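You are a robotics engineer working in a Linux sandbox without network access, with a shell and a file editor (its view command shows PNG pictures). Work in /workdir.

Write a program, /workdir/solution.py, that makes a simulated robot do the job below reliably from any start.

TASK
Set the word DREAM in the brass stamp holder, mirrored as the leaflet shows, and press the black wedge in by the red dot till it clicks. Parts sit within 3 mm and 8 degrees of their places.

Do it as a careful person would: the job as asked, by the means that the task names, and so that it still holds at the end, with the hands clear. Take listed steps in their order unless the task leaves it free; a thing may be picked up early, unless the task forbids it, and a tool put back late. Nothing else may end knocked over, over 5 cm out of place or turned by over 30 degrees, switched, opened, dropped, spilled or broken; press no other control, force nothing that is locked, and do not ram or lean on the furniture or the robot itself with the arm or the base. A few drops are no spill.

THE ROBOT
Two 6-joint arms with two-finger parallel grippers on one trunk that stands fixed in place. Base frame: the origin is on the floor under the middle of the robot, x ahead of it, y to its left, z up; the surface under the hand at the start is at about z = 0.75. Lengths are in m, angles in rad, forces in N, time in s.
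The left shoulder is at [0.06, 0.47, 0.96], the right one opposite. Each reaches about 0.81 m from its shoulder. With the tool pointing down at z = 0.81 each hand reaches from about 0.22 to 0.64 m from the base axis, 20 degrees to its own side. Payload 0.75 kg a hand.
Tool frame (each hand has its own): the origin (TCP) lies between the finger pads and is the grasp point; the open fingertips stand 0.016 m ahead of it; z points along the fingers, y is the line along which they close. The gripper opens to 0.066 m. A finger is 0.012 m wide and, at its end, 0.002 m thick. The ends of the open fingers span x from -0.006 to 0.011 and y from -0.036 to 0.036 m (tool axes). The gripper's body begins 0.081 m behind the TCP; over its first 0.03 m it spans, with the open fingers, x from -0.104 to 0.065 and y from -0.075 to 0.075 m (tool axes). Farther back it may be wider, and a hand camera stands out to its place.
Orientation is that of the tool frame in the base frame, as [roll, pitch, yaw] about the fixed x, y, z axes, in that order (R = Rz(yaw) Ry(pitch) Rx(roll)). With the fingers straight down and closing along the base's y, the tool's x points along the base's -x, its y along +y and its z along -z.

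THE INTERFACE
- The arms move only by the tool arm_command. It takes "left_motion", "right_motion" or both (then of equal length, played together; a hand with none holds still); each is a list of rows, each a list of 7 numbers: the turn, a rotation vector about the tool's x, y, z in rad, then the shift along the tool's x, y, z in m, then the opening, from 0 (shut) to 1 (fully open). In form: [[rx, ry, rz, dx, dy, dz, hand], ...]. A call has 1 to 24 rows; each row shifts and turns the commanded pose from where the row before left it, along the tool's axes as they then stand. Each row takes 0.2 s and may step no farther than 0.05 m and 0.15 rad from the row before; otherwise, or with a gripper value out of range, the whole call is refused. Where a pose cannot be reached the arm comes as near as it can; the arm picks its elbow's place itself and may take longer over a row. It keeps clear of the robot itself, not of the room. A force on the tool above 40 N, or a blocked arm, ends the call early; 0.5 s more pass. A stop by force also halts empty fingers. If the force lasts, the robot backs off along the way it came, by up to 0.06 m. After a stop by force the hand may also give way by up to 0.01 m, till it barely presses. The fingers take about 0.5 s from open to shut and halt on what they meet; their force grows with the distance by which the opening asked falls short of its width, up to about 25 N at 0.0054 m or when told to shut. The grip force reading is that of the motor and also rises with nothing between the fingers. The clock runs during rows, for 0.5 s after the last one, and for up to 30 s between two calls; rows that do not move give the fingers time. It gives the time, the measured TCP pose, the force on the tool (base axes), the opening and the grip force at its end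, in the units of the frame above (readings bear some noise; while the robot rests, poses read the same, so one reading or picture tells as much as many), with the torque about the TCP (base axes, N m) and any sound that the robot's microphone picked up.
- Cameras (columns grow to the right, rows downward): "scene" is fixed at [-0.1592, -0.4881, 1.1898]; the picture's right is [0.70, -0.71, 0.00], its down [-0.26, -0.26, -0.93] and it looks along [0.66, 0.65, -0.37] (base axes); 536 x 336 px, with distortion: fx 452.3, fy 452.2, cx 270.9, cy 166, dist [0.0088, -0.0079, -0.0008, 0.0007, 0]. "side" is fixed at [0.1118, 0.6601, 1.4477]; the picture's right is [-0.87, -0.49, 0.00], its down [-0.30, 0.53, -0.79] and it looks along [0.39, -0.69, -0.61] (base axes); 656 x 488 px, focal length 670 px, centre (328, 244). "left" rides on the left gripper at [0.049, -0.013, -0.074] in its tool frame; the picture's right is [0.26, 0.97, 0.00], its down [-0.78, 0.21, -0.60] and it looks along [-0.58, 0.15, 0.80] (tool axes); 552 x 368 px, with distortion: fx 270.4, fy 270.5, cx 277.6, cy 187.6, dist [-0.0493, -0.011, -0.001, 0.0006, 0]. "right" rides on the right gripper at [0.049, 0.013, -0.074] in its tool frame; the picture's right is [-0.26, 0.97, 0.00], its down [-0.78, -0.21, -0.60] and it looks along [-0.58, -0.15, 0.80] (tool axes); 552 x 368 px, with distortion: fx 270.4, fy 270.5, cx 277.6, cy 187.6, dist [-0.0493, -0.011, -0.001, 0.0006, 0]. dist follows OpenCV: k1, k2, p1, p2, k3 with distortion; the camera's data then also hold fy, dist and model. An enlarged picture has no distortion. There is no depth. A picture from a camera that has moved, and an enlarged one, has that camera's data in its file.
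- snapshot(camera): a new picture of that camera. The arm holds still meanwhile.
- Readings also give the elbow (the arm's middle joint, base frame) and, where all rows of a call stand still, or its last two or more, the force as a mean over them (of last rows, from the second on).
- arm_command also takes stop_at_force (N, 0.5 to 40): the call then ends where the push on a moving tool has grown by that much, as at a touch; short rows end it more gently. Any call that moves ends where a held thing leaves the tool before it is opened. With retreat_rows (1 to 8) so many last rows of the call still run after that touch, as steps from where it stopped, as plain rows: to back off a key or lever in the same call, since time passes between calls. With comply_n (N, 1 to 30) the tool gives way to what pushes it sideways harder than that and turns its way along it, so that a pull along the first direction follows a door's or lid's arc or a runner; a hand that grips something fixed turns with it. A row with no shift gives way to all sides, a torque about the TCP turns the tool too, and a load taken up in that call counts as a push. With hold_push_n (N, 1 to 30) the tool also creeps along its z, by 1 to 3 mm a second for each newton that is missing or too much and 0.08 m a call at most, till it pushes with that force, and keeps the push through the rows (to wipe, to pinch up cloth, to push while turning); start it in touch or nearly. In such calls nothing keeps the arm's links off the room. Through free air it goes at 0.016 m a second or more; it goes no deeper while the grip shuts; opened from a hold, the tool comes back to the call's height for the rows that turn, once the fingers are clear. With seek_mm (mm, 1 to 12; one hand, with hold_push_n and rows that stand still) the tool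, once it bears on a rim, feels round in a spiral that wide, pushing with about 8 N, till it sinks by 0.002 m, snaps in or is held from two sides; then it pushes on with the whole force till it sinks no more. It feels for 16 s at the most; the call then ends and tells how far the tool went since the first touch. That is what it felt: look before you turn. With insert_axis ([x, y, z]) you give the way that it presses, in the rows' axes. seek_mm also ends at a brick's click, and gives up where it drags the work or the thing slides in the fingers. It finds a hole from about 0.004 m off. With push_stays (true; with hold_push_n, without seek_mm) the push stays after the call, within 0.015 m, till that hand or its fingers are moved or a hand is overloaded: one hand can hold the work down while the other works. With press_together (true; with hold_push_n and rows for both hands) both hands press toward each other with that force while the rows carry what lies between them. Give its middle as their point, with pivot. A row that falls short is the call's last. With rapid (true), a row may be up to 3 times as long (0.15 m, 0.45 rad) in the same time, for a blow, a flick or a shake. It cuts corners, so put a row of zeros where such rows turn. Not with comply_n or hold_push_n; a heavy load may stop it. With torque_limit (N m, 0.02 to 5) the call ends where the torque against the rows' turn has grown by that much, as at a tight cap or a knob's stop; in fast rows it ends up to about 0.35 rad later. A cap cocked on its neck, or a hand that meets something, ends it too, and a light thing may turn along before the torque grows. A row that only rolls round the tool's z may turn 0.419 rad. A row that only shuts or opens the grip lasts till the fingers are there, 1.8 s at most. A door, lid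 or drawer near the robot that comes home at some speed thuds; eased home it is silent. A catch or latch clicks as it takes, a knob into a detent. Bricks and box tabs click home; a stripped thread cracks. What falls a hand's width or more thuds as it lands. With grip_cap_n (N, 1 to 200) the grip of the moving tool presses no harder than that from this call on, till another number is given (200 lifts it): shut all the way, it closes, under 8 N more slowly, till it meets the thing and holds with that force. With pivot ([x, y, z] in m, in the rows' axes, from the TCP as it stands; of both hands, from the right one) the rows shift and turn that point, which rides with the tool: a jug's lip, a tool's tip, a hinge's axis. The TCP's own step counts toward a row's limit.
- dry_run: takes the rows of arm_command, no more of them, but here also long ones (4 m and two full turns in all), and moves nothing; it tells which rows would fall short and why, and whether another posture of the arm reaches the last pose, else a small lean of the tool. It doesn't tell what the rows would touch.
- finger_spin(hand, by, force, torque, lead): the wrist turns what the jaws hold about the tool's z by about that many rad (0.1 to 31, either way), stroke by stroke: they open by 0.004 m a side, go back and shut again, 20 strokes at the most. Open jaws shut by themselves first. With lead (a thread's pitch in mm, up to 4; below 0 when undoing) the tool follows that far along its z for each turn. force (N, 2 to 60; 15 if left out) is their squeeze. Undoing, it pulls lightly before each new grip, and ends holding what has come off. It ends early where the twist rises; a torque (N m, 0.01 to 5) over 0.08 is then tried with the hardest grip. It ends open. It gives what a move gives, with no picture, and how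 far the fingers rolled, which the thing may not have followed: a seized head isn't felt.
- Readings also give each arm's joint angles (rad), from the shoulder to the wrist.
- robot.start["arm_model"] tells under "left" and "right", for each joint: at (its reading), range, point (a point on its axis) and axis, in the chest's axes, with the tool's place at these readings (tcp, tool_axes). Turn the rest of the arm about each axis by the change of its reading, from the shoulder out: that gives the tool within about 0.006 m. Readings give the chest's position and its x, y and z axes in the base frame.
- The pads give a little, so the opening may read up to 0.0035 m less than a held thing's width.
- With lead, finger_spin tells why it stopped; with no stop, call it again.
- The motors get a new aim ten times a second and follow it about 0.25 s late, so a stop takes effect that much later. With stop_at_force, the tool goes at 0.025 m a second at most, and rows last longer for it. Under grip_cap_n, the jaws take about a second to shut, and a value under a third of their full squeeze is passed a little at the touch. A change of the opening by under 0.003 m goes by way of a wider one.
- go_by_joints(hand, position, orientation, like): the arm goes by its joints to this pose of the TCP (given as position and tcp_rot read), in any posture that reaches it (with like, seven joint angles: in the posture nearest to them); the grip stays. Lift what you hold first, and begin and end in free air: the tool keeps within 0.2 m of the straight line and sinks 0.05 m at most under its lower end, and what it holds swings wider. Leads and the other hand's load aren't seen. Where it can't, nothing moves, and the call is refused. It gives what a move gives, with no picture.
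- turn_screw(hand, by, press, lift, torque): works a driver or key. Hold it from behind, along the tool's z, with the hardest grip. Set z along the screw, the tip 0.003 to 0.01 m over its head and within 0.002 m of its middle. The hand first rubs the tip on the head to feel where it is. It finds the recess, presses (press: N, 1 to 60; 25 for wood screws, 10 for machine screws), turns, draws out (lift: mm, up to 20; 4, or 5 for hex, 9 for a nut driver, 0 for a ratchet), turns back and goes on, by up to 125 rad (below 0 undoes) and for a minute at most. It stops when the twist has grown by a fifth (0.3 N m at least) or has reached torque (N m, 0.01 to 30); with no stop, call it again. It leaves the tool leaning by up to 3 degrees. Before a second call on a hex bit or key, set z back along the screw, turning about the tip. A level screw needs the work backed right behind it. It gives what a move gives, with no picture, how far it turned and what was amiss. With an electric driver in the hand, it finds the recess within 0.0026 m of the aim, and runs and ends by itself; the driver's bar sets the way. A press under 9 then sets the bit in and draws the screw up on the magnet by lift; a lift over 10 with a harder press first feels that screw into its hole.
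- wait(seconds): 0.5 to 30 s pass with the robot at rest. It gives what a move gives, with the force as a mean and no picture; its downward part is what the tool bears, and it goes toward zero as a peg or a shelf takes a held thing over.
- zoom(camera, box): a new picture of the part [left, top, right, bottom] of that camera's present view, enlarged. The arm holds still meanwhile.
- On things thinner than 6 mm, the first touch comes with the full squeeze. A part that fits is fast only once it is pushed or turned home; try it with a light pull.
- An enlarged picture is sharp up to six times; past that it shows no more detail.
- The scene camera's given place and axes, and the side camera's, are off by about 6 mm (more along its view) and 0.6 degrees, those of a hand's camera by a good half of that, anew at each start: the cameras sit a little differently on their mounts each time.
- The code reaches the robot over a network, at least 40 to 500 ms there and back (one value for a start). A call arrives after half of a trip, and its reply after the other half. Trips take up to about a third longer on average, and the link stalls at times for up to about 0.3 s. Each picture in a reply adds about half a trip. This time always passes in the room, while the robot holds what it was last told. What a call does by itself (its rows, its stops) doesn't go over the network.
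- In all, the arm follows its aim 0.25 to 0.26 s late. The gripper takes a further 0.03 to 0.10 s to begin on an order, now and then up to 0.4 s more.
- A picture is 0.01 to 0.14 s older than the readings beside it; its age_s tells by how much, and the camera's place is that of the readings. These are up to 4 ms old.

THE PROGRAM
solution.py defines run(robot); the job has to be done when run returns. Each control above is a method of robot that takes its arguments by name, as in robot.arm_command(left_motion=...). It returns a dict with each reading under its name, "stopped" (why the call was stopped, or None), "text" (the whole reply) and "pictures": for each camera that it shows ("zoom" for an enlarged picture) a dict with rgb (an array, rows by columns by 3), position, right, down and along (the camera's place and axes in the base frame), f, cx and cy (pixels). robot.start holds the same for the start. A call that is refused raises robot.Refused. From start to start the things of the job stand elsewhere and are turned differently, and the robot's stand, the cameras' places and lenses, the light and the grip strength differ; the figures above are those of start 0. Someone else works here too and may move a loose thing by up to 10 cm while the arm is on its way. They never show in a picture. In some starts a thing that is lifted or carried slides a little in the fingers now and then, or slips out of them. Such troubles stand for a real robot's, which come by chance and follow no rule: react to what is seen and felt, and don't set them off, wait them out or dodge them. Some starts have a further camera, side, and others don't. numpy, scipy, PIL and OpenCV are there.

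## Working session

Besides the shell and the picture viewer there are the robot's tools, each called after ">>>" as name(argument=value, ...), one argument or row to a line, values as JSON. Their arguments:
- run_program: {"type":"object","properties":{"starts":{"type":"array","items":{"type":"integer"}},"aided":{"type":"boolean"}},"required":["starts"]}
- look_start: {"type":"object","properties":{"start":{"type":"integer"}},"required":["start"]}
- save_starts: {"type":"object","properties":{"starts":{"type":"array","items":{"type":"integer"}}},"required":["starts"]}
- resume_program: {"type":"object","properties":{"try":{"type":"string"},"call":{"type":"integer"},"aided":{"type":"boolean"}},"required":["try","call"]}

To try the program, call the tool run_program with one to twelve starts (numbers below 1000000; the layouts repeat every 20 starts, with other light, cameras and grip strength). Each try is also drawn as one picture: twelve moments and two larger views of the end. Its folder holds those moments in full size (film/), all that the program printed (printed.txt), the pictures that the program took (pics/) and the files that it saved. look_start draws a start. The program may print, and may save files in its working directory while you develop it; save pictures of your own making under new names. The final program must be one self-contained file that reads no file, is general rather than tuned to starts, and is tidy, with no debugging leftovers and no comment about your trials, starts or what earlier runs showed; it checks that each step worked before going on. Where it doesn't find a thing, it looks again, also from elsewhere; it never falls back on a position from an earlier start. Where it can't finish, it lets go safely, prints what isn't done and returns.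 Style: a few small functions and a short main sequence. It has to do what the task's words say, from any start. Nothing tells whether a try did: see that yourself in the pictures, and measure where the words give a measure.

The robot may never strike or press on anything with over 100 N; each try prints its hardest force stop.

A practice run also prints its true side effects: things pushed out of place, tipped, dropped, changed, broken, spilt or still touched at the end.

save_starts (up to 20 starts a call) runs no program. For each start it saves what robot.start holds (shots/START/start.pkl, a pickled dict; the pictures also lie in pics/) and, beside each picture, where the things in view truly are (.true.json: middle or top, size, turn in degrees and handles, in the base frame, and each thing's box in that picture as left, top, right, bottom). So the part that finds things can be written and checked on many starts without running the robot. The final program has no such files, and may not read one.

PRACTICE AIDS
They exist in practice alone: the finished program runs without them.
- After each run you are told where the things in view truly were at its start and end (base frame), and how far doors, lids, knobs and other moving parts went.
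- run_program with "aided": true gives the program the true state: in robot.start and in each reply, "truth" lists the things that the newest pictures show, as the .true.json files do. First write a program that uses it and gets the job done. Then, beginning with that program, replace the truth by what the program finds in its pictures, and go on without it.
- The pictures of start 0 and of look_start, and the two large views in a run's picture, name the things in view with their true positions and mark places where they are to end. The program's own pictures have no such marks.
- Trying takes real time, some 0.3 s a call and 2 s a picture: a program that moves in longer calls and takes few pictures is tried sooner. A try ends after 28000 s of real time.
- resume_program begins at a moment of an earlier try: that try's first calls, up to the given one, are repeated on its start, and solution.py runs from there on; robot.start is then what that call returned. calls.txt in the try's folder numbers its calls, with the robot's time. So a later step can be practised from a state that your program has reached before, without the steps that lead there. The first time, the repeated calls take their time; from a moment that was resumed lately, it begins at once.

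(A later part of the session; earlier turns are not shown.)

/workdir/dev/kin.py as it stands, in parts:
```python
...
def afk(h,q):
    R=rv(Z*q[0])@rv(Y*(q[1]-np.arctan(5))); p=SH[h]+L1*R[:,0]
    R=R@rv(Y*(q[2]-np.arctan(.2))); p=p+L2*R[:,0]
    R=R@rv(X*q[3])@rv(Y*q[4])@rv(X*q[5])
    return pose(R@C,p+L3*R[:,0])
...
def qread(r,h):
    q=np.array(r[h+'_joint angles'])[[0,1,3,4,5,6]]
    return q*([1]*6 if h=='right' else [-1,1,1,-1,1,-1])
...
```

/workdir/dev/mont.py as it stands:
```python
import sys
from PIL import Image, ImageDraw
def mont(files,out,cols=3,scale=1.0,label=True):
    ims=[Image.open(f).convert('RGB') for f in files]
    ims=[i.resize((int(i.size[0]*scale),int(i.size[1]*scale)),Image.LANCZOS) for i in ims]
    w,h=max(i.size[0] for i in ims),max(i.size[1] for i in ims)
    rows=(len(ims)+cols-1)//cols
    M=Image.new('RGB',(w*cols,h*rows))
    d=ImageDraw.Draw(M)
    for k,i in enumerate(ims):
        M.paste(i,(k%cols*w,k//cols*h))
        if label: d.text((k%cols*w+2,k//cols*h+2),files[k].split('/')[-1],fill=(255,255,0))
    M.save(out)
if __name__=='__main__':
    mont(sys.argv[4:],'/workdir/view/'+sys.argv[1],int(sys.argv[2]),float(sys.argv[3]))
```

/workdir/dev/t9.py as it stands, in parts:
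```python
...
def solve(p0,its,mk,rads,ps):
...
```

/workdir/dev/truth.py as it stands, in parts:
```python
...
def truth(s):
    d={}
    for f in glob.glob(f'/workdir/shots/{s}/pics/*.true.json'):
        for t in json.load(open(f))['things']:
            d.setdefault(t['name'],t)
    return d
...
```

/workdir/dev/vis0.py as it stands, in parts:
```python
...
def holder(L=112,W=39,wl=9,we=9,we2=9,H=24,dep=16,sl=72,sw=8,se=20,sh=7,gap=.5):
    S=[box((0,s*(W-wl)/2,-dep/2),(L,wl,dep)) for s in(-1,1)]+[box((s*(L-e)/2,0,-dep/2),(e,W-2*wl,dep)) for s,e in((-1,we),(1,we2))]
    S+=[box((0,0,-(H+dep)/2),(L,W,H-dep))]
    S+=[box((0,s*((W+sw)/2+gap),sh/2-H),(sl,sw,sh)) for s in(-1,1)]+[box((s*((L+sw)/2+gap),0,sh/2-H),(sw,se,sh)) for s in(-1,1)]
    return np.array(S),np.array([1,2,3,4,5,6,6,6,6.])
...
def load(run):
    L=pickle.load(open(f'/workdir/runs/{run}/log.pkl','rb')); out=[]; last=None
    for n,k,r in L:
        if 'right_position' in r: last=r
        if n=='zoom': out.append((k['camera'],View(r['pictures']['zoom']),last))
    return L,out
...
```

```bash
mkdir -p /workdir/src; cd /workdir/src; cat > a_base.py <<'E'
"""Sets the word DREAM in the brass stamp holder and locks it with the wedge.

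Things are found by fitting their edges in the hand cameras' pictures. The same fits tell how far
the arms truly are from their readings. Poses are 4 x 4 matrices in the base frame.
"""
from collections import namedtuple
from itertools import product

import cv2
import numpy as np
from numpy.linalg import inv, norm
from scipy.spatial.transform import Rotation

MM, DEG = 1e-3, np.pi / 180
X, Y, Z = np.eye(3)


class Failed(Exception):
    """A step did not work."""


# ---------------------------------------------------------------- poses

def rot(vector):
    return cv2.Rodrigues(np.array(vector, float))[0]


def pose(R=np.eye(3), p=(0, 0, 0)):
    T = np.eye(4)
    T[:3, :3], T[:3, 3] = R, p
    return T


def apply(T, points):
    return points @ T[:3, :3].T + T[:3, 3]


def twist(A, B):
    """The shift and the turn, in A's axes, that take pose A to pose B."""
    D = inv(A) @ B
    return np.r_[D[:3, 3], Rotation.from_matrix(D[:3, :3]).as_rotvec()]


def moved(T, step):
    return T @ pose(rot(step[3:]), step[:3])


def raised(T, height):
    return pose(p=height * Z) @ T


def leaning(heading, lean):
    """Fingers down, the camera's side toward the heading, the wrist leaning away from it."""
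    return rot(heading * Z) @ rot(np.pi * X) @ rot(lean * Y)


# ---------------------------------------------------------------- shapes
# A shape is a set of six-sided solids, given in mm. An edge shows between solids of different
# tone and between the faces of one solid; tone 0 is black and shows only its outline.

Shape = namedtuple("Shape", "solids tones")
CUBE = np.array(list(product((-1., 1.), repeat=3)))
EDGES = np.array([(a, b) for a in range(8) for b in range(a) if a ^ b in (1, 2, 4)])
FACES = np.array([(0, 1, 3, 2), (4, 6, 7, 5), (0, 4, 5, 1), (2, 3, 7, 6), (0, 2, 6, 4), (1, 5, 7, 3)])


def taper(low, high):
    """The solid between two level rectangles, each given as (x0, x1, y0, y1, z)."""
    return MM * np.array([(r[i], r[2 + j], r[4]) for i, j, r in product((0, 1), (0, 1), (low, high))])


def box(x, y, z0, z1, at=(0, 0), yaw=0):
    solid = taper(*[(-x / 2, x / 2, -y / 2, y / 2, z) for z in (z0, z1)])
    return solid @ rot(yaw * Z).T + MM * np.r_[at, 0]


def block_shape(*strokes):
    solids = [box(15.4, 19.3, -14.6, 12.5), box(15, 19, 12.5, 14), box(10, .2, 5.5, 6.7, (0, -9.9))]
    for line in map(np.array, strokes):
        for a, b in zip(line, line[1:]):
            solids.append(box(norm(b - a), 1.8, 14, 14.6, (a + b) / 2, np.arctan2(*(b - a)[::-1])))
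    return Shape(np.array(solids), np.r_[1, 2, 3, np.zeros(len(solids) - 3)])


def holder_shape():
    """The origin is the middle of the rim; the red dot is at -x. Wooden stops stand around it."""
    solids = [box(111.3, 38.1, -24, -14)]
    for side in (-1, 1):
        solids += [box(111.3, 8.2, -14, 0, (0, side * 14.95)), box(7.7, 21.7, -14, 0, (side * 51.8, 0)),
                   box(80, 10, -24, -18.2, (0, side * 25)), box(10, 23.8, -24, -18.2, (side * 61.6, 0))]
    return Shape(np.array(solids), np.arange(1., 10))


def finger_shape(gap):
    """Both fingers in the tool frame, for a gap in m."""
    g = gap / MM / 2
    tip, knee = (-2.5, 7.5, g, g + 1.6, 16), (-18.5, 18, g + 4.3, g + 22, -34)
    finger = np.array([taper(knee, tip), taper((-34, 24, g + 6, g + 27, -70), knee)])
    return Shape(np.concatenate([finger, finger * (1, -1, 1)]), np.zeros(4))


STEM = [(4.8, 6.5), (4.8, -6.5)]
SHAPES = {
    "D": block_shape(STEM + [(-2.2, -6.5), (-4.2, -3.4), (-4.9, 0), (-4.2, 3.4), (-2.2, 6.5), (4.8, 6.5)]),
    "R": block_shape(STEM, [(4.8, 6.5), (-1.4, 6.5), (-3.5, 4.7), (-4.2, 3.1), (-3.5, 1.5), (-1.4, -.2), (4.8, -.2)],
                     [(.3, -.2), (-4.7, -6.6)]),
    "E": block_shape([(-4.5, 6.5)] + STEM + [(-4.5, -6.5)], [(4.8, 0), (-2.5, 0)]),
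    "A": block_shape([(-4.8, -6.5), (0, 6.5), (4.8, -6.5)], [(-3.2, -2.2), (3.2, -2.2)]),
    "M": block_shape([(-4.8, -6.5), (-4.8, 6.6), (0, -1.7), (4.8, 6.6), (4.8, -6.5)]),
    "P": block_shape(STEM, [(4.8, 6.5), (-2, 6.5), (-4.1, 4.7), (-4.8, 2.8), (-4.1, .9), (-2, -1), (4.8, -1)]),
    "F": block_shape([(-4.5, 6.5)] + STEM, [(4.8, .3), (-2.5, .3)]),
    "K": block_shape(STEM, [(4.8, -.9), (-4.4, 6.6)], [(1.1, 2), (-4.8, -6.5)]),
    "wedge": Shape(np.array([box(10.8, 27.7, .3, 13.4), box(10.7, 20, -6.6, .3),
                             taper((-4.4, 4.4, -9.9, 9.9, -13.5), (-5.35, 5.35, -10, 10, -6.6))]), np.zeros(3)),
    "holder": holder_shape(),
}
SIZES = {name: MM * np.array((11, 28, 27) if name == "wedge" else (16, 20, 30)) for name in SHAPES}
SIZES["holder"] = MM * np.array((112, 39, 48))

# The leaflet's steps: each part and the place of its middle along the holder.
STEPS = {"D": 38.4 * MM, "R": 22 * MM, "E": 5.6 * MM, "A": -10.8 * MM, "M": -27.2 * MM, "wedge": -41.2 * MM}
TABLE, BOARD, RIM = .75, .758, .782
SLOT_DEPTH = 14 * MM

E
cat > b_vision.py <<'E'

# ---------------------------------------------------------------- edge fitting

class View:
    """An enlarged picture, which has no distortion, and the pose of its camera."""

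    def __init__(self, picture, T):
        self.T, self.f = T, picture["f"]
        self.centre = np.array([picture["cx"], picture["cy"]]) - .5
        self.rgb = picture["rgb"]
        self.image = cv2.GaussianBlur(self.rgb.astype(np.float32), (0, 0), .8)
        self.edge_maps = None

    def pixels(self, points):
        local = apply(inv(self.T), points)
        return self.f * local[..., :2] / local[..., 2:] + self.centre

    def rays(self, uv):
        return np.concatenate([(uv - self.centre) / self.f, np.ones_like(uv[..., :1])], -1) @ self.T[:3, :3].T

    def inside(self, uv, margin=3):
        return ((uv > margin) & (uv < np.array(self.rgb.shape[1::-1]) - 1 - margin)).all(-1)

    def colours(self, uv):
        uv = uv.astype(np.float32)
        return cv2.remap(self.image, uv[..., 0], uv[..., 1], cv2.INTER_LINEAR, borderMode=cv2.BORDER_REPLICATE)

    def normals(self, points, directions):
        uv = self.pixels(points)
        along = self.pixels(points + 1e-4 * directions) - uv
        return uv, along[:, ::-1] * (-1, 1) / norm(along, axis=1)[:, None]


def cast(view, uv, solids):
    """For each pixel the depth, the solid (-1 for none) and the face that it shows."""
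    corners = solids[:, FACES]
    middles = corners.mean(2)
    normals = np.cross(corners[:, :, 2] - corners[:, :, 0], corners[:, :, 3] - corners[:, :, 1])
    normals *= np.sign(np.sum(normals * (middles - solids.mean(1)[:, None]), -1))[..., None]
    slope = normals @ view.rays(uv).T
    depth = np.sum(normals * (middles - view.T[:3, 3]), -1)[..., None] / np.where(slope == 0, 1e-30, slope)
    entry = np.where(slope < 0, depth, -np.inf)
    near, far = entry.max(1), np.where(slope >= 0, depth, np.inf).min(1)
    near = np.where((0 < near) & (near < far), near, np.inf)
    first, each = near.argmin(0), np.arange(len(uv))
    return near[first, each], np.where(near[first, each] < np.inf, first, -1), entry[first, :, each].argmax(1)


def visible_edges(view, shape, T, hiders, spacing):
    """Points on the edges in sight, their directions, and the side on which each is black (or 0)."""
    ends = apply(T, shape.solids)[:, EDGES].reshape(-1, 2, 3)
    counts = np.minimum(norm(np.diff(view.pixels(ends), axis=1)[:, 0], axis=1) // spacing, 60).astype(int)
    start, end = np.repeat(ends, counts, 0).transpose(1, 0, 2)
    directions = (end - start) / norm(end - start, axis=1)[:, None]
    points = start + (end - start) * np.concatenate([np.arange(1, n + 1) / (n + 1) for n in counts])[:, None]
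    uv, across = view.normals(points, directions)
    solids = np.concatenate([apply(T, shape.solids), np.reshape(hiders, (-1, 8, 3))])
    tones = np.r_[shape.tones, np.full(len(solids) - len(shape.tones) + 1, np.nan)]
    unhidden = cast(view, uv, solids)[0] > (points - view.T[:3, 3]) @ view.T[:3, 2] - .3 * MM
    (_, a, face_a), (_, b, face_b) = (cast(view, uv + side * across, solids) for side in (-.7, .7))
    shows = (tones[a] != tones[b]) | ((face_a != face_b) & (tones[a] > 0))
    black = np.where(tones[a] == 0, 1, np.where(tones[b] == 0, -1, 0))
    keep = unhidden & shows & view.inside(uv)
    return points[keep], directions[keep], black[keep]


def edge_maps(view):
    """Edge strength at half size for 16 directions: of edges that get brighter that way, and of any."""
    if view.edge_maps is None:
        root = cv2.GaussianBlur(np.sqrt(cv2.pyrDown(view.image) + 10), (0, 0), .5)
        gx, gy = cv2.Sobel(root, -1, 1, 0) / 8, cv2.Sobel(root, -1, 0, 1) / 8
        maps = []
        for angle in np.arange(16) * np.pi / 8:
            c, s = float(np.cos(angle)), float(np.sin(angle))
            across, along = c * gx + s * gy, c * gy - s * gx
            power = np.maximum((across ** 2 - along ** 2).sum(-1), 0)
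            maps.append(power / (power + .15) * (across.sum(-1) >= 0))
        maps += [maps[k] + maps[(k + 8) % 16] for k in range(16)]
        view.edge_maps = np.array([cv2.GaussianBlur(m, (0, 0), 1) for m in maps])
    return view.edge_maps


def slide(view, shape, T, hiders, reach):
    """Shifts the pose across the picture, by up to reach, to where it lies on most edges."""
    points, directions, black = visible_edges(view, shape, T, hiders, 5)
    uv, across = view.normals(points, directions)
    bins = np.round(np.arctan2(across[:, 1], across[:, 0]) * 8 / np.pi).astype(int)
    bins = (bins + 8 * (black < 0)) % 16 + 16 * (black == 0)
    pixel = 2 * (T[:3, 3] - view.T[:3, 3]) @ view.T[:3, 2] / view.f
    r = int(reach / pixel) + 1
    maps = np.pad(edge_maps(view), ((0, 0), (r, r), (r, r)))
    score = np.zeros((2 * r + 1, 2 * r + 1), np.float32)
    for (x, y), k in zip(np.round(uv / 2).astype(int), bins):
        score += maps[k, y:y + 2 * r + 1, x:x + 2 * r + 1]
    y, x = np.unravel_index(score.argmax(), score.shape)
    return score.max() - .2 * len(uv), pose(p=view.T[:3, :3] @ (x - r, y - r, 0) * pixel) @ T


def edge_peaks(view, uv, across, black, radius):
    """The five strongest edges within radius across each point: their offsets and weights."""
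    offsets = np.arange(-radius - 1, radius + 1.1, .5)
    line = uv[:, None] + offsets[:, None] * across[:, None]
    profile = sum(view.colours(line + k * across[:, None, ::-1] * (1, -1)) for k in (-1.5, 0, 1.5)) / 3
    step = (profile[:, 4:] - profile[:, :-4]) / np.sqrt(profile[:, 2:-2].mean(-1, keepdims=True) + 10)
    strength = np.where(black[:, None] * step.sum(-1) < 0, 0, norm(step, axis=-1))
    a, b, c = strength[:, :-2], strength[:, 1:-1], strength[:, 2:]
    height = np.where((b >= a) & (b > c), b, 0)
    place = offsets[3:-3] + .25 * np.clip((a - c) / np.minimum(a - 2 * b + c, -1e-6), -1, 1)
    best = np.argsort(-height, 1)[:, :5]
    height = np.take_along_axis(height, best, 1)
    weight = height ** 2 / (height ** 2 + 1.5) * np.sqrt(height / (height[:, :1] + 1e-9))
    return np.take_along_axis(place, best, 1), weight


Fit = namedtuple("Fit", "score quality T")


def refine(view, shape, T, hiders, expected, spread):
    """Pulls the pose onto the picture's edges, from many nearby starts at first.

    spread tells, as a twist, how far the pose is thought to lie from the expected one.
    """
    stiffness, random = 1 / np.square(spread), np.random.default_rng(0)
    for radius, starts in (14, 80), (7, 20), (4, 1), (3, 1):
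        points, directions, black = visible_edges(view, shape, T, hiders, 4 if starts == 1 else 7)
        if len(points) < 20:
            return Fit(0, 0, T)
        uv, across = view.normals(points, directions)
        places, weights = edge_peaks(view, uv, across, black, radius)
        nudged = [apply(moved(T, 1e-6 * unit) @ inv(T), points) for unit in np.eye(6)]
        J = np.sum((view.pixels(np.array(nudged)) - uv) * across, -1).T / 1e-6
        scatter = inv(J.T @ J / len(J) / (radius / 6) ** 2 + np.diag(stiffness))
        steps, off = random.multivariate_normal(np.zeros(6), scatter, starts), twist(expected, T)
        steps[0] = 0
        for width in np.geomspace(max(radius / 6, 1.2), 1, 8):
            miss = places - (steps @ J.T)[..., None]
            near = weights * np.exp(-.5 * (miss / width) ** 2)
            gain = .2 / width ** 2 / (near.sum(-1) + .3)
            H = (J.T * (gain * near.sum(-1))[:, None]) @ J + np.diag(stiffness)
            pull = (gain * (near * miss).sum(-1)) @ J - stiffness * (steps + off)
            steps = steps + 1.3 * np.linalg.solve(H, pull[..., None])[..., 0]
        best = np.argmax(near.max(-1).sum(1) - (steps + off) ** 2 @ stiffness)
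        T, matched = moved(T, steps[best]), near[best].max(-1)
    return Fit(np.sum(matched - .35), matched.mean(), T)


def fit_shape(view, shape, guesses, hiders, reach, spread):
    """The best fit that starts from one of the guessed poses."""
    slid = sorted((slide(view, shape, T, hiders, reach) for T in guesses), key=lambda s: -s[0])
    return max((refine(view, shape, T, hiders, T, spread) for _, T in slid[:6]), key=lambda fit: fit.score)

E
cat > c_arm.py <<'E'

# ---------------------------------------------------------------- arms

UPPER_ARM, FOREARM, HAND = .30594, .3, .19974
ELBOW_KINK = np.arctan(.2)
WRIST_REACH = .598
TOOL_AXES = np.array([[0, 0, 1.], [0, 1, 0], [-1, 0, 0]])
FRICTION = np.array([5, 16, 5, 2.5, 3, 3.5]) * 1e-3    # how far each joint trails its aim, in rad
FULL_GAP = .066
TIP = MM * np.array([2.5, 0, 16])


class Arm:
    """One arm. Poses are true ones: its joints stand off their readings by self.offsets."""

    def __init__(self, robot, side):
        self.robot, self.side = robot, side
        self.shoulder = np.array([.06, .47 if side == "left" else -.47, .96])
        self.offsets, self.sag, self.way = np.zeros(6), np.array([0, .02, .008, 0, .003, 0]), np.zeros(6)
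        self.aim, self.gap, self.sounds = None, FULL_GAP, ""
        self.take_readings(robot.start)
        self.lens = picture = robot.start["pictures"][side]
        axes = Rotation.from_matrix(np.c_[picture["right"], picture["down"], picture["along"]]).as_matrix()
        self.mount = inv(self.tool()) @ pose(axes, picture["position"])

    def forward(self, q):
        R = rot(q[0] * Z) @ rot((q[1] + ELBOW_KINK - np.pi / 2) * Y)
        elbow = self.shoulder + UPPER_ARM * R[:, 0]
        R = R @ rot((q[2] - ELBOW_KINK) * Y)
        wrist = elbow + FOREARM * R[:, 0]
        R = R @ rot(q[3] * X) @ rot(q[4] * Y) @ rot(q[5] * X)
        return pose(R @ TOOL_AXES, wrist + HAND * R[:, 0])

    def wrist(self, T):
        return T[:3, 3] - HAND * T[:3, 2] - self.shoulder

    def inverse(self, T):
        """The joint angles for a pose; out of reach, those of the stretched arm."""
        w = self.wrist(T)
        heading = np.arctan2(w[1], w[0])
        bend = np.arccos(np.clip((w @ w - UPPER_ARM ** 2 - FOREARM ** 2) / (2 * UPPER_ARM * FOREARM), -1, .998))
        rise = np.arctan2(w[2], norm(w[:2])) + np.arctan2(FOREARM * np.sin(bend), UPPER_ARM + FOREARM * np.cos(bend))
        M = (rot(heading * Z) @ rot((bend - rise) * Y)).T @ T[:3, :3] @ TOOL_AXES.T
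        return np.array([heading, np.pi / 2 - ELBOW_KINK - rise, bend + ELBOW_KINK, np.arctan2(M[1, 0], -M[2, 0]),
                         np.arccos(np.clip(M[0, 0], -1, 1)), np.arctan2(M[0, 1], M[0, 2])])

    def reaches(self, T):
        if not .2 < norm(self.wrist(T)) < WRIST_REACH:
            return False
        q = self.inverse(T)
        return abs(q[3]) < 2 and .25 < q[4] < 2.05 and abs(q[5]) < 2.85

    def tool(self):
        return self.forward(self.q + self.offsets)

    def camera(self):
        return self.tool() @ self.mount

    def take_readings(self, reply):
        R = Rotation.from_euler("xyz", reply[self.side + "_tcp_rot"]).as_matrix()
        self.q = self.inverse(pose(R, reply[self.side + "_position"]))
        self.width = reply[self.side + "_finger_gap"]
        self.reply = reply

    def jump(self, T):
        """Goes to a pose in free air by the robot's own path, after which its aim is known."""
        self.aim = self.inverse(T) - self.offsets + self.sag
        T = self.forward(self.aim)
        signs = (-1, 1, 1, -1, 1, -1) if self.side == "left" else 1
        self.take_readings(self.robot.go_by_joints(
            hand=self.side, position=T[:3, 3].tolist(), like=np.insert(self.aim * signs, 2, 0).tolist(),
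            orientation=Rotation.from_matrix(T[:3, :3]).as_euler("xyz").tolist()))

    def play(self, aims):
        """Sends the motors through these aims, in rows of lawful length, and lets them settle."""
        rows = []
        for aim in aims:
            for count in range(1, 99):
                poses = [self.forward(q) for q in np.linspace(self.aim, aim, count + 1)]
                steps = np.array([twist(a, b) for a, b in zip(poses, poses[1:])])
                if norm(steps[:, :3], axis=1).max() < .04 and norm(steps[:, 3:], axis=1).max() < .14:
                    break
            rows += [[*step[3:], *step[:3], self.gap / FULL_GAP] for step in steps.tolist()]
            self.aim = aim
        rows.append([0.] * 6 + [self.gap / FULL_GAP])
        for first in range(0, len(rows), 24):
            self.take_readings(self.robot.arm_command(**{self.side + "_motion": rows[first:first + 24]}))
            if self.reply["stopped"]:
                raise Failed(f"the {self.side} arm was stopped: {self.reply['stopped']}")

    def follow(self, path, free=True):
        """Follows true joint angles, aiming ahead of sag and friction. In free air it learns the sag."""
        aims, last = [], self.q
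        for q in np.array(path) - self.offsets:
            self.way = np.where(abs(q - last) > 5e-4, np.sign(q - last), self.way)
            aims.append(q + self.sag + FRICTION * self.way)
            last = q
        self.play(aims)
        if free:
            self.sag = self.aim - self.q - FRICTION * self.way

    def move(self, *poses, step=6 * MM, free=True):
        """Moves in straight lines through the poses."""
        path, start = [], self.tool()
        for T in poses:
            whole = twist(start, T)
            count = int(max(norm(whole[:3]) / step, norm(whole[3:]) / (8 * step))) + 1
            path += [self.inverse(moved(start, whole * (k + 1) / count)) for k in range(count)]
            start = T
        self.follow(path, free)

    def settle(self, T, within=.7 * MM, tries=3):
        """Moves to a pose and corrects until the readings show the fingertips there."""
        for _ in range(tries):
            self.move(T)
            if norm(apply(self.tool(), TIP) - apply(T, TIP)) < within:
                break

    def grip(self, gap):
        self.gap = gap
        self.play([self.aim] * 3)

    def fingers(self):
        return apply(self.tool(), finger_shape(self.width).solids)

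    def zoom(self, point, half):
        """A picture that shows about half a height above and below a point, and more to its sides."""
        lens, local = self.lens, apply(inv(self.camera()), point)
        size = np.array(lens["rgb"].shape[1::-1])
        middle = lens["f"] * local[:2] / local[2] + (lens["cx"], lens["cy"])
        reach = size / 2 * np.clip(2 * lens["f"] * half / local[2] / size[1], 1 / 6, .9)
        middle = np.clip(middle, reach, size - reach)
        reply = self.robot.zoom(camera=self.side, box=np.r_[middle - reach, middle + reach].tolist())
        return View(reply["pictures"]["zoom"], self.camera())

    def find_fingers(self):
        """Corrects the camera's place on the hand by where it sees the open fingertips."""
        tool, tips = self.tool(), finger_shape(FULL_GAP)
        view = self.zoom(apply(tool, TIP), 36 * MM)
        guesses = [pose(p=depth * MM * view.T[:3, 2]) @ tool for depth in (-9, -3, 3, 9)]
        fit = fit_shape(view, tips, guesses, [], 12 * MM, np.r_[[4 * MM] * 3, [.3 * DEG] * 3])
        if fit.quality < .4:
            raise Failed(f"the {self.side} camera does not see its fingers")
        self.mount = inv(fit.T) @ view.T

E
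cd ../dev; cat > t15.py <<'E'
import sys,pickle; exec(''.join(open('/workdir/src/'+f).read() for f in('a_base.py','b_vision.py','c_arm.py')))
import kin,time
class R: start=pickle.load(open('/workdir/shots/0/start.pkl','rb'))
for h in('left','right'):
    A=Arm(R,h); print(A.q.round(3),kin.qread(R.start,h),np.abs(A.forward(A.q)-kin.afk(h,A.q)).max())
print(R.start.keys())
L=pickle.load(open('/workdir/runs/006_start0/log.pkl','rb'))
print([r for n,k,r in L if n=='arm_command'][0]['text'])
E
python3 t15.py
```

```text
[-1.052  0.265  1.154 -0.     1.744 -1.048] [-1.051  0.267  1.152 -0.     1.745 -1.047] 3.5388358909926865e-16
[ 0.898  0.243  1.281 -0.002  1.639  0.894] [ 0.897  0.244  1.279 -0.002  1.641  0.894] 2.220446049250313e-16
dict_keys(['stopped', 'text', 'time_s', 'left_position', 'left_tcp_rot', 'left_contact_force', 'left_moment', 'left_finger_gap', 'left_grasp_force', 'left_joint angles', 'left_elbow', 'right_position', 'right_tcp_rot', 'right_contact_force', 'right_moment', 'right_finger_gap', 'right_grasp_force', 'right_joint angles', 'right_elbow', 'chest position', 'chest axes', 'pictures', 'arm_model'])
time_s: 8.8
left_position: [0.3282, 0.0034, 0.9306]
left_tcp_rot: [-3.14, -0.354, -2.363]
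left_contact_force: [-1.6, 1.9, 0.4]
left_moment: [0.04, 0.01, -0.04]
left_finger_gap: 0.026
left_grasp_force: 0.0
left_joint angles: [0.92, 0.646, 0.0, 1.079, 0.36, 1.381, 1.635]
left_elbow: [0.1982, 0.288, 1.1642]
right_position: [0.2993, -0.4495, 0.9961]
right_tcp_rot: [-3.138, -0.017, -3.138]
right_contact_force: [1.5, -0.1, -0.7]
right_moment: [-0.01, -0.02, -0.03]
right_finger_gap: 0.066
right_grasp_force: 0.0
right_joint angles: [0.087, -0.356, 0.0, 2.149, -0.002, 1.367, 0.082]
right_elbow: [0.0109, -0.474, 1.2617]
left joints allow a turn about the tool's z of: [4.712, -1.396]
chest position: [-0.0, 0.0002, 0.96]
chest axes: [[1.0, 0.0, 0.0], [0.0, 1.0, 0.0], [0.0, 0.0, 1.0]]
```

```bash
cd /workdir
cat > src/d_scene.py <<'E'

# ---------------------------------------------------------------- what is where

def stance(T):
    """The axis of a thing, as (index, sign), that points most nearly up."""
    axis = np.argmax(abs(T[2, :3]))
    return axis, np.sign(T[2, axis])


class Bench:
    """The arms, the poses of the things, and a Kalman filter for the arms' offsets and the holder."""

    def __init__(self, robot):
        self.robot = robot
        self.arms = self.left, self.right = Arm(robot, "left"), Arm(robot, "right")
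        self.poses = {}
        self.state = np.zeros(15)    # offsets of the left and the right arm; the holder's x, y and yaw
        self.doubt = np.diag(np.r_[np.tile([1, 1.5, 2, 3, 3, 3], 2) * DEG, .05, .05, .3] ** 2)

    def floor(self, point):
        x, y, _ = apply(inv(self.poses["holder"]), point)
        return BOARD if abs(x) < .23 and abs(y) < .1 else TABLE

    def resting(self, name, T):
        """The nearest pose in which a part rests flat on the board or the table."""
        axis, sign = stance(T)
        level = rot(np.cross(sign * T[:3, axis], Z)) @ T[:3, :3]
        return pose(level, (*T[:2, 3], self.floor(T[:3, 3]) + SIZES[name][axis] / 2))

    def learn(self, arm, name, T):
        """Corrects the arm's offsets by how far a thing seen at T is from resting flat. Gives T anew."""
        seen, own = inv(arm.tool()) @ T, slice(0, 6) if arm is self.left else slice(6, 12)
        holder = lambda x: pose(rot(x[14] * Z), (x[12], x[13], RIM))

        def miss(x):
            T = arm.forward(arm.q + x[own]) @ seen
            return twist(holder(x) if name == "holder" else self.resting(name, T), T)

        noise = np.diag(np.r_[[1.5 * MM + .005 * norm(seen[:3, 3])] * 3, [.7 * DEG] * 3] ** 2)
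        x = self.state
        for _ in range(3):
            J = np.array([miss(x + 1e-5 * unit) - miss(x) for unit in np.eye(15)]).T / 1e-5
            surprise, weight = miss(x) + J @ (self.state - x), inv(J @ self.doubt @ J.T + noise)
            gain = self.doubt @ J.T @ weight
            x = self.state - gain @ surprise
        if surprise @ weight @ surprise < 25:
            self.state, self.doubt = x, self.doubt - gain @ J @ self.doubt
            self.left.offsets, self.right.offsets, self.poses["holder"] = x[:6], x[6:12], holder(x)
        return arm.tool() @ seen

E
cat > dev/hooks.py <<'E'

# ======== practice hooks
import pickle, os, time, traceback
np.set_printoptions(suppress=True, linewidth=200)
class Log:
    def __init__(s, robot):
        s.r = robot; s.start = robot.start; s.log = []; s.n = 0; s.truth = {}; s.note(robot.start)
    def note(s, r):
        for t in r.get('truth') or []: s.truth[t['name'].split()[0]] = t
    def __getattr__(s, n):
        if n == 'Refused': return s.r.Refused
        def f(**k):
            r = getattr(s.r, n)(**k); s.n += 1; s.note(r)
            s.log.append((n, k, {a: b for a, b in r.items() if a not in ('pictures', 'text', 'truth')}))
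            extra = [l for l in r['text'].split('\n') if 'sound' in l or 'click' in l or 'heard' in l or 'thud' in l]
            if extra: print('   SOUND', s.n, extra)
            return r
        return f
COL = dict(D='pink', R='yellow', E='green', A='blue', M='purple', P='orange', F='teal', K='red', wedge='locking', holder='brass')
def true_pose(R, name):
    t = R.truth[COL[name]]; c = np.array(t['centre']) + (.012 * Z if name == 'holder' else 0)
    return pose(rot(t['yaw'] * DEG * Z), c)
def fmt(x): return ' '.join('%5.1f' % v for v in np.r_[x[:3] / MM, x[3:] / DEG])
def overlay(view, shape, T, hiders, im=None):
    im = view.rgb.copy() if im is None else im
    P, D, b = visible_edges(view, shape, T, hiders, 5)
    for p, s in zip(view.pixels(P), b): cv2.circle(im, tuple(np.round(p * 16).astype(int)), 11, (0, 255, 0) if s else (0, 120, 255), -1, cv2.LINE_AA, 4)
    return im
FITS = []; LOG = None
_fit_shape = fit_shape
def fit_shape(view, shape, guesses, hiders, reach, spread):
    t = time.process_time(); fit = _fit_shape(view, shape, guesses, hiders, reach, spread)
    name = next((n for n, s in SHAPES.items() if s is shape), 'other')
    if not hasattr(view, 'n'): view.n = LOG.n; view.im = view.rgb.copy(); view.k = 0
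    overlay(view, shape, fit.T, hiders, view.im); view.k += 1
    cv2.putText(view.im, f'{view.n} {name} q{fit.quality:.2f} s{fit.score:.0f}', (3, 15 * view.k), 0, .5, (255, 255, 0))
    os.makedirs('dbg', exist_ok=True); cv2.imwrite(f'dbg/{view.n:03d}.jpg', view.im[..., ::-1])
    FITS.append(dict(n=view.n, name=name, pic=dict(rgb=view.rgb, f=view.f, cx=view.centre[0] + .5, cy=view.centre[1] + .5), cam=view.T, guesses=guesses, hiders=hiders, reach=reach, spread=spread, fit=tuple(fit), t=time.process_time() - t))
    return fit
MOVES = []
_follow = Arm.follow
def follow(s, path, free=True):
    q0, sag = s.q, s.sag; _follow(s, path, free)
    MOVES.append(dict(n=LOG.n, side=s.side, q0=q0, want=np.array(path[-1]) - s.offsets, aim=s.aim, q=s.q, way=s.way, sag=sag, free=free))
Arm.follow = follow
def wrap(main):
    def run(robot):
        global LOG
        LOG = Log(robot)
        try: main(LOG)
        except Exception: traceback.print_exc(limit=-4)
        finally:
            pickle.dump(dict(log=LOG.log, fits=FITS, moves=MOVES), open('log.pkl', 'wb')); print('calls', LOG.n, 'cpu %.0f' % time.process_time())
    return run
E
cat > dev/mk.sh <<'E'
#!/bin/sh
cd /workdir; cat src/*.py "$@" > solution.py; python3 -m py_compile solution.py && wc -l solution.py
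E
chmod +x dev/mk.sh
cat > dev/exp5.py <<'E'
LOOSE=np.r_[[8*MM]*3,[3.5*DEG]*3]; TIGHT=np.r_[[3*MM]*3,[1*DEG]*3]
def travel(A,T):
    q=A.inverse(T); A.follow(np.linspace(A.q+A.offsets,q,8)[1:])
def looking(A,heading,lean,point,at):
    R=leaning(heading*DEG,lean*DEG); return pose(R,point-R@(np.array(at)*MM))
def main(R):
    B=Bench(R); L,A=B.left,B.right
    H=true_pose(R,'holder'); B.state[12:]=[*H[:2,3],-np.pi/2]; B.poses['holder']=H
    L.jump(pose(leaning(np.pi,0),[.3,.4,1.0])); A.jump(pose(leaning(np.pi,0),[.3,-.4,1.0]))
    def holder(A,spread,view=None,hid=()):
        H=B.poses['holder']; v=view or A.zoom(H[:3,3],.065)
        f=fit_shape(v,SHAPES['holder'],[H],[*A.fingers(),*hid],.025,spread); T=B.learn(A,'holder',f.T)
        print(A.side,'holder q%.2f'%f.quality,fmt(twist(H,f.T)),'| after',fmt(twist(B.poses['holder'],T)),'| off',(A.offsets/DEG).round(1)); return T
    for arm,views in((A,[(60,35,(-10,0,150)),(120,20,(-10,0,150)),(90,35,(0,0,100))]),(L,[(-30,35,(-10,0,150)),(-120,20,(-10,0,150)),(-90,55,(-5,0,150))])):
        for i,(hd,ln,at) in enumerate(views):
            T=looking(arm,hd,ln,H[:3,3],at)
            if not arm.reaches(T): print('unreach',hd); continue
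            travel(arm,T)
            if i==0: m=arm.mount; arm.find_fingers(); print('mount',fmt(twist(m,arm.mount)))
            holder(arm,LOOSE)
        if arm is A: travel(A,pose(leaning(np.pi/2,.5),[.35,-.2,.9]))
    HL=holder(L,TIGHT)
    for name in 'DE':
        lean=30*DEG; G=pose(leaning(np.pi,lean),MM*np.array([-1.5,0,7]))@pose(p=-TIP)
        T=true_pose(R,name); A.gap=.034
        travel(A,raised(T@G@pose(p=[0,0,-.04]),.03))
        v=A.zoom(T[:3,3],.035); f=fit_shape(v,SHAPES[name],[T],A.fingers(),.02,TIGHT*2); T1=B.learn(A,name,f.T); print('look1 q%.2f'%f.quality,fmt(twist(T,f.T)),'|',fmt(twist(T,T1))); T=T1
        for h in (.015,0):
            A.settle(raised(T@G,h)); v=A.zoom(T[:3,3],.03); f=fit_shape(v,SHAPES[name],[T],A.fingers(),.006,TIGHT); print('look q%.2f'%f.quality,fmt(twist(T,f.T)),'| tool',fmt(twist(raised(f.T@G,h),A.tool()))); T=f.T
        A.grip(0); print('width',A.width,A.reply['right_grasp_force'])
        held=inv(A.tool())@T
        A.move(raised(A.tool(),.04))
        def rel(tag):
            nonlocal held
            T=A.tool()@held; v=A.zoom(T[:3,3],.04); f=fit_shape(v,SHAPES[name],[T],A.fingers(),.004,np.r_[[2*MM]*3,[3*DEG]*3]); held=inv(A.tool())@f.T
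            if tag=='lift': print('held q%.2f'%f.quality,fmt(twist(inv(G),held))); return
            h=fit_shape(v,SHAPES['holder'],[B.poses['holder']],[*A.fingers(),*apply(f.T,SHAPES[name].solids[:2])],.006,TIGHT)
            r=inv(h.T)@f.T; v=L.zoom((HL@r)[:3,3],.04); fing=apply(HL@inv(h.T),A.fingers())
            hl=fit_shape(v,SHAPES['holder'],[HL],[*L.fingers(),*fing,*apply(HL@r,SHAPES[name].solids[:2])],.003,TIGHT/3)
            g=fit_shape(v,SHAPES[name],[hl.T@r],[*L.fingers(),*fing,*apply(hl.T,SHAPES['holder'].solids)],.005,TIGHT*2); rl=inv(hl.T)@g.T
            foot=pose(p=[0,0,-.015]); tgt=pose(p=[STEPS[name],0,0])
            print(tag,R.n,'R q%.2f %.2f'%(f.quality,h.quality),fmt(twist(tgt,r@foot)),'| L q%.2f %.2f'%(g.quality,hl.quality),fmt(twist(tgt,rl@foot)),'| F',A.reply['right_contact_force'])
            return h.T
        rel('lift')
        Hh=B.poses['holder']; goal=lambda dx,z:Hh@pose(p=[STEPS[name]+dx*MM,0,.015+z*MM])@inv(held)
        A.move(raised(A.tool(),.02),goal(-3,25),step=.015); Hh=rel('25')
        for z in (8,3,3):
            A.settle(goal(-3,z)); Hh=rel(str(z))
        for dx,z in((-3,-3),(-3,-9),(0,-11),(0,-15)):
            A.move(goal(dx,z),step=2*MM,free=False); Hh=rel(str(z))
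        A.grip(.03); print(A.width); A.move(raised(A.tool(),.05)); A.zoom(Hh[:3,3],.06); print(R.truth[COL[name]])
run=wrap(main)
E
dev/mk.sh dev/hooks.py dev/exp5.py
```

```text
576 solution.py
```

>>> run_program(
  starts=[0],
  aided=true,
)

```text
start 0: the program ran to its end; ended at 135 s after 108 calls; force stops 0; side effects: none; picture: runs/007_start0/film.png
truly, at the start (base frame, m): pink letter block middle [0.344, 0.025, 0.765], turned -82.0 degrees; yellow letter block middle [0.545, 0.279, 0.765], turned 24.0 degrees; green letter block middle [0.363, 0.096, 0.765], turned -74.0 degrees; blue letter block middle [0.349, -0.106, 0.765], turned -71.0 degrees; purple letter block middle [0.484, -0.105, 0.773], turned -45.0 degrees; locking wedge middle [0.415, -0.032, 0.771], turned -61.0 degrees; orange letter block middle [0.46, 0.115, 0.773], turned -90.0 degrees; red letter block middle [0.545, -0.195, 0.773], turned -90.0 degrees; brass stamp holder middle [0.505, -0.01, 0.77], turned -90.0 degrees; lettering board middle [0.505, -0.01, 0.757], turned -90.0 degrees; teal letter block middle [0.545, 0.175, 0.773], turned 90.0 degrees
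truly, at the end (base frame, m): pink letter block middle [0.505, -0.049, 0.785], turned -90.0 degrees; yellow letter block middle [0.545, 0.279, 0.765], turned 24.0 degrees; green letter block middle [0.381, 0.152, 0.765], turned -70.0 degrees; blue letter block middle [0.349, -0.106, 0.765], turned -71.0 degrees; purple letter block middle [0.484, -0.105, 0.773], turned -45.0 degrees; locking wedge middle [0.415, -0.032, 0.771], turned -61.0 degrees; brass stamp holder middle [0.505, -0.01, 0.77], turned -90.0 degrees; lettering board middle [0.505, -0.01, 0.757], turned -90.0 degrees; orange letter block middle [0.46, 0.115, 0.773], turned -90.0 degrees; teal letter block middle [0.545, 0.175, 0.773], turned 90.0 degrees; red letter block middle [0.545, -0.195, 0.773], turned -90.0 degrees; stamp leaflet middle [0.753, 0.039, 0.883], turned -87.0 degrees
57 0.72 -17.2   2.1  15.9   0.7   3.0  -1.0 | F [5.3, 3.6, -0.5]
3 42 R q0.85 0.72   0.4  -1.0  -0.2  -1.0  -0.9  -0.3 | L q0.68 0.69   2.5  -0.6   0.5   2.3  -6.6  -1.5 | F [-4.8, -3.7, 0.2]
3 47 R q0.85 0.74  -0.9   0.1  -0.5  -0.3  -0.6  -0.3 | L q0.66 0.69  -5.4   1.4   3.9   3.7  -4.1  -0.3 | F [-0.6, -0.9, 0.4]
-3 50 R q0.86 0.75  -4.4  -0.2  -2.3   1.9   0.3  -0.2 | L q0.70 0.70  -3.1   1.6  -1.0   4.9  -5.7   0.8 | F [0.0, 0.2, 2.7]
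-9 53 R q0.85 0.70  -2.1  -1.1  -9.7  -1.9   0.0   0.3 | L q0.73 0.67  -0.4  -0.4  -9.1   1.6  -5.7  -1.1 | F [-3.9, -3.5, 0.3]
-11 56 R q0.86 0.74  -1.4  -1.3  -8.4   1.9   0.1   0.4 | L q0.73 0.71   0.5   0.5  -7.3   5.3  -5.6   0.6 | F [5.2, 3.4, -2.1]
-15 59 R q0.86 0.76  -1.3  -1.6 -12.2   0.2   0.2  -0.0 | L q0.75 0.69  -0.6   0.4 -11.1   3.4  -5.2   0.4 | F [-3.1, -1.9, 1.5]
0.0299
{'name': 'pink letter block', 'centre': [0.505, -0.049, 0.785], 'size': [0.016, 0.02, 0.03], 'yaw': -90.0, 'tilt': 0, 'foot_top_z': [0.77, 0.8]}
look1 q0.03  17.8   6.1   3.3   0.1   0.1   0.5 |  17.1   6.6   2.2   0.0   0.1   0.5
look q0.02   7.2   4.4  -0.6   0.0  -0.0   0.0 | tool   5.0  -3.7   3.3  -0.2   0.2  -0.1
look q0.10   1.8   4.5  -0.3  -0.1   0.0  -0.3 | tool   1.1  -6.9   3.1   0.6  -0.1  -0.6
width 0.0 19.3
held q0.00   5.1   0.4   3.6  -0.8   0.6  -0.6
25 78 R q0.00 0.74   1.5   2.2  20.9  -0.1  -0.3  -0.2 | L q0.43 0.75   3.6   1.1  15.4   0.0   0.1  -1.1 | F [-4.4, -4.1, 1.1]
8 83 R q0.28 0.70  -6.5   1.1   7.9  -0.5   0.4   0.1 | L q0.23 0.75  -9.9   1.2   6.8  -0.5   0.2   0.1 | F [2.0, 1.9, -2.2]
3 88 R q0.00 0.73  -2.0   0.7   1.0  -0.5   0.1  -0.6 | L q0.40 0.74   2.0   0.8  -2.5  -0.8   0.4  -1.0 | F [-4.2, -3.3, 1.4]
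3 93 R q0.33 0.73  -2.1  -0.1  -0.2  -0.9  -0.2  -0.6 | L q0.39 0.73  -7.6   1.0  -2.0  -0.4   0.9  -0.8 | F [0.5, -0.2, -2.4]
-3 96 R q0.34 0.69  -6.5  -0.1  -0.6   1.9  -0.1   0.2 | L q0.41 0.73  -7.3   1.0  -2.2  -0.2   0.5  -0.9 | F [5.2, 4.0, -1.3]
-9 99 R q0.34 0.75  -1.4   0.7  -7.9  -1.8   0.3   0.4 | L q0.40 0.73  -1.3   0.7  -6.8  -0.4  -0.2  -0.7 | F [-2.0, -2.2, 1.1]
-11 102 R q0.42 0.77   0.6   0.4  -8.1   2.0   0.8   0.0 | L q0.39 0.74  -1.7   1.0  -7.7   0.1   1.7  -1.0 | F [5.9, 4.5, -2.8]
-15 105 R q0.32 0.78  -1.6  -0.4 -15.4   0.0   0.1   0.5 | L q0.26 0.73  -2.7   0.2 -13.1  -1.1   0.8  -0.2 | F [-5.1, -3.2, 0.0]
0.03
{'name': 'green letter block', 'centre': [0.381, 0.152, 0.765], 'size': [0.016, 0.02, 0.03], 'yaw': -70.0, 'tilt': 0, 'foot_top_z': [0.75, 0.78]}
calls 108 cpu 10
```

```bash
cd /workdir; head -24 runs/007_start0/printed.txt; cd runs/007_start0/dbg; ls | tr '\n' ' '; python3 /workdir/dev/mont.py a.png 4 .8 $(ls | sed -n '1p;2p;9p;10p;11p;12p;13p;14p;15p;18p;19p;22p;23p;24p;28p;29p')
```

```text
mount   0.0  -0.1   7.6  -0.1   0.0   0.1
right holder q0.70  -2.0  -6.4 -12.3   2.6  -3.0   2.0 | after  -0.0  -0.0  -0.2   0.2  -0.1  -0.0 | off [-0.1 -0.6 -0.6  3.2  0.7  1.9]
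unreach 120
right holder q0.62   0.8  -0.6  -1.1  -2.7  -1.5   0.1 | after   0.3   0.1   0.2  -1.2  -0.3   0.1 | off [-0.1 -0.2 -0.7  4.8  0.4 -2. ]
mount  -2.1  -0.4   5.6  -0.2  -0.0   0.3
left holder q0.73  10.5  12.1  -2.5   0.5   1.3  -1.1 | after   0.6   0.3  -0.1  -0.1   0.3   0.2 | off [ 0.1 -0.9  1.  -1.  -0.6 -0.1]
unreach -120
left holder q0.76   7.0  -0.4   5.3  -1.8   0.2  -0.8 | after   0.8   1.1   0.8  -0.5   0.5   0.1 | off [ 0.3 -0.2  0.3 -0.7 -1.2  1. ]
left holder q0.75   0.9   1.0   0.7  -0.5   0.5   0.1 | after   0.5   0.7   0.6  -0.3   0.4   0.0 | off [ 0.3  0.  -0.  -0.7 -1.1  1.2]
look1 q0.74  -1.9   4.7  -0.2   0.5  -0.8  -0.3 |  -2.7   5.0  -0.2   0.4  -0.6  -0.3
look q0.76   0.3   0.4   0.3   0.7   1.4  -0.0 | tool  -1.2  -0.6   2.2   1.0  -1.5   0.6
look q0.79  -0.6   0.3  -0.0   0.1   1.2  -0.0 | tool  -0.9  -0.1   0.2   0.3  -1.2   0.1
width 0.019 25.0
held q0.87  -1.1  -0.6   0.6  -2.1   2.6  -0.0
25 32 R q0.87 0.74  -0.6   0.2  17.9  -1.3   1.6  -0.6 | L q0.88 0.74  -5.4   1.1  23.0   1.0   1.4  -0.8 | F [-4.2, -3.3, -1.3]
8 37 R q0.86 0.67  -4.4   0.8  11.2  -0.3   0.4   0.2 | L q0.57 0.72 -17.2   2.1  15.9   0.7   3.0  -1.0 | F [5.3, 3.6, -0.5]
3 42 R q0.85 0.72   0.4  -1.0  -0.2  -1.0  -0.9  -0.3 | L q0.68 0.69   2.5  -0.6   0.5   2.3  -6.6  -1.5 | F [-4.8, -3.7, 0.2]
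3 47 R q0.85 0.74  -0.9   0.1  -0.5  -0.3  -0.6  -0.3 | L q0.66 0.69  -5.4   1.4   3.9   3.7  -4.1  -0.3 | F [-0.6, -0.9, 0.4]
-3 50 R q0.86 0.75  -4.4  -0.2  -2.3   1.9   0.3  -0.2 | L q0.70 0.70  -3.1   1.6  -1.0   4.9  -5.7   0.8 | F [0.0, 0.2, 2.7]
-9 53 R q0.85 0.70  -2.1  -1.1  -9.7  -1.9   0.0   0.3 | L q0.73 0.67  -0.4  -0.4  -9.1   1.6  -5.7  -1.1 | F [-3.9, -3.5, 0.3]
-11 56 R q0.86 0.74  -1.4  -1.3  -8.4   1.9   0.1   0.4 | L q0.73 0.71   0.5   0.5  -7.3   5.3  -5.6   0.6 | F [5.2, 3.4, -2.1]
-15 59 R q0.86 0.76  -1.3  -1.6 -12.2   0.2   0.2  -0.0 | L q0.75 0.69  -0.6   0.4 -11.1   3.4  -5.2   0.4 | F [-3.1, -1.9, 1.5]
0.0299
{'name': 'pink letter block', 'centre': [0.505, -0.049, 0.785], 'size': [0.016, 0.02, 0.03], 'yaw': -90.0, 'tilt': 0, 'foot_top_z': [0.77, 0.8]}
004.jpg 005.jpg 007.jpg 011.jpg 012.jpg 015.jpg 016.jpg 018.jpg 022.jpg 026.jpg 029.jpg 031.jpg 032.jpg 036.jpg 037.jpg 041.jpg 042.jpg 046.jpg 047.jpg 049.jpg 050.jpg 052.jpg 053.jpg 055.jpg 056.jpg 058.jpg 059.jpg 064.jpg 068.jpg 072.jpg 075.jpg 077.jpg 078.jpg 082.jpg 083.jpg 087.jpg 088.jpg 092.jpg 093.jpg 095.jpg 096.jpg 098.jpg 099.jpg 101.jpg 102.jpg 104.jpg 105.jpg 
```

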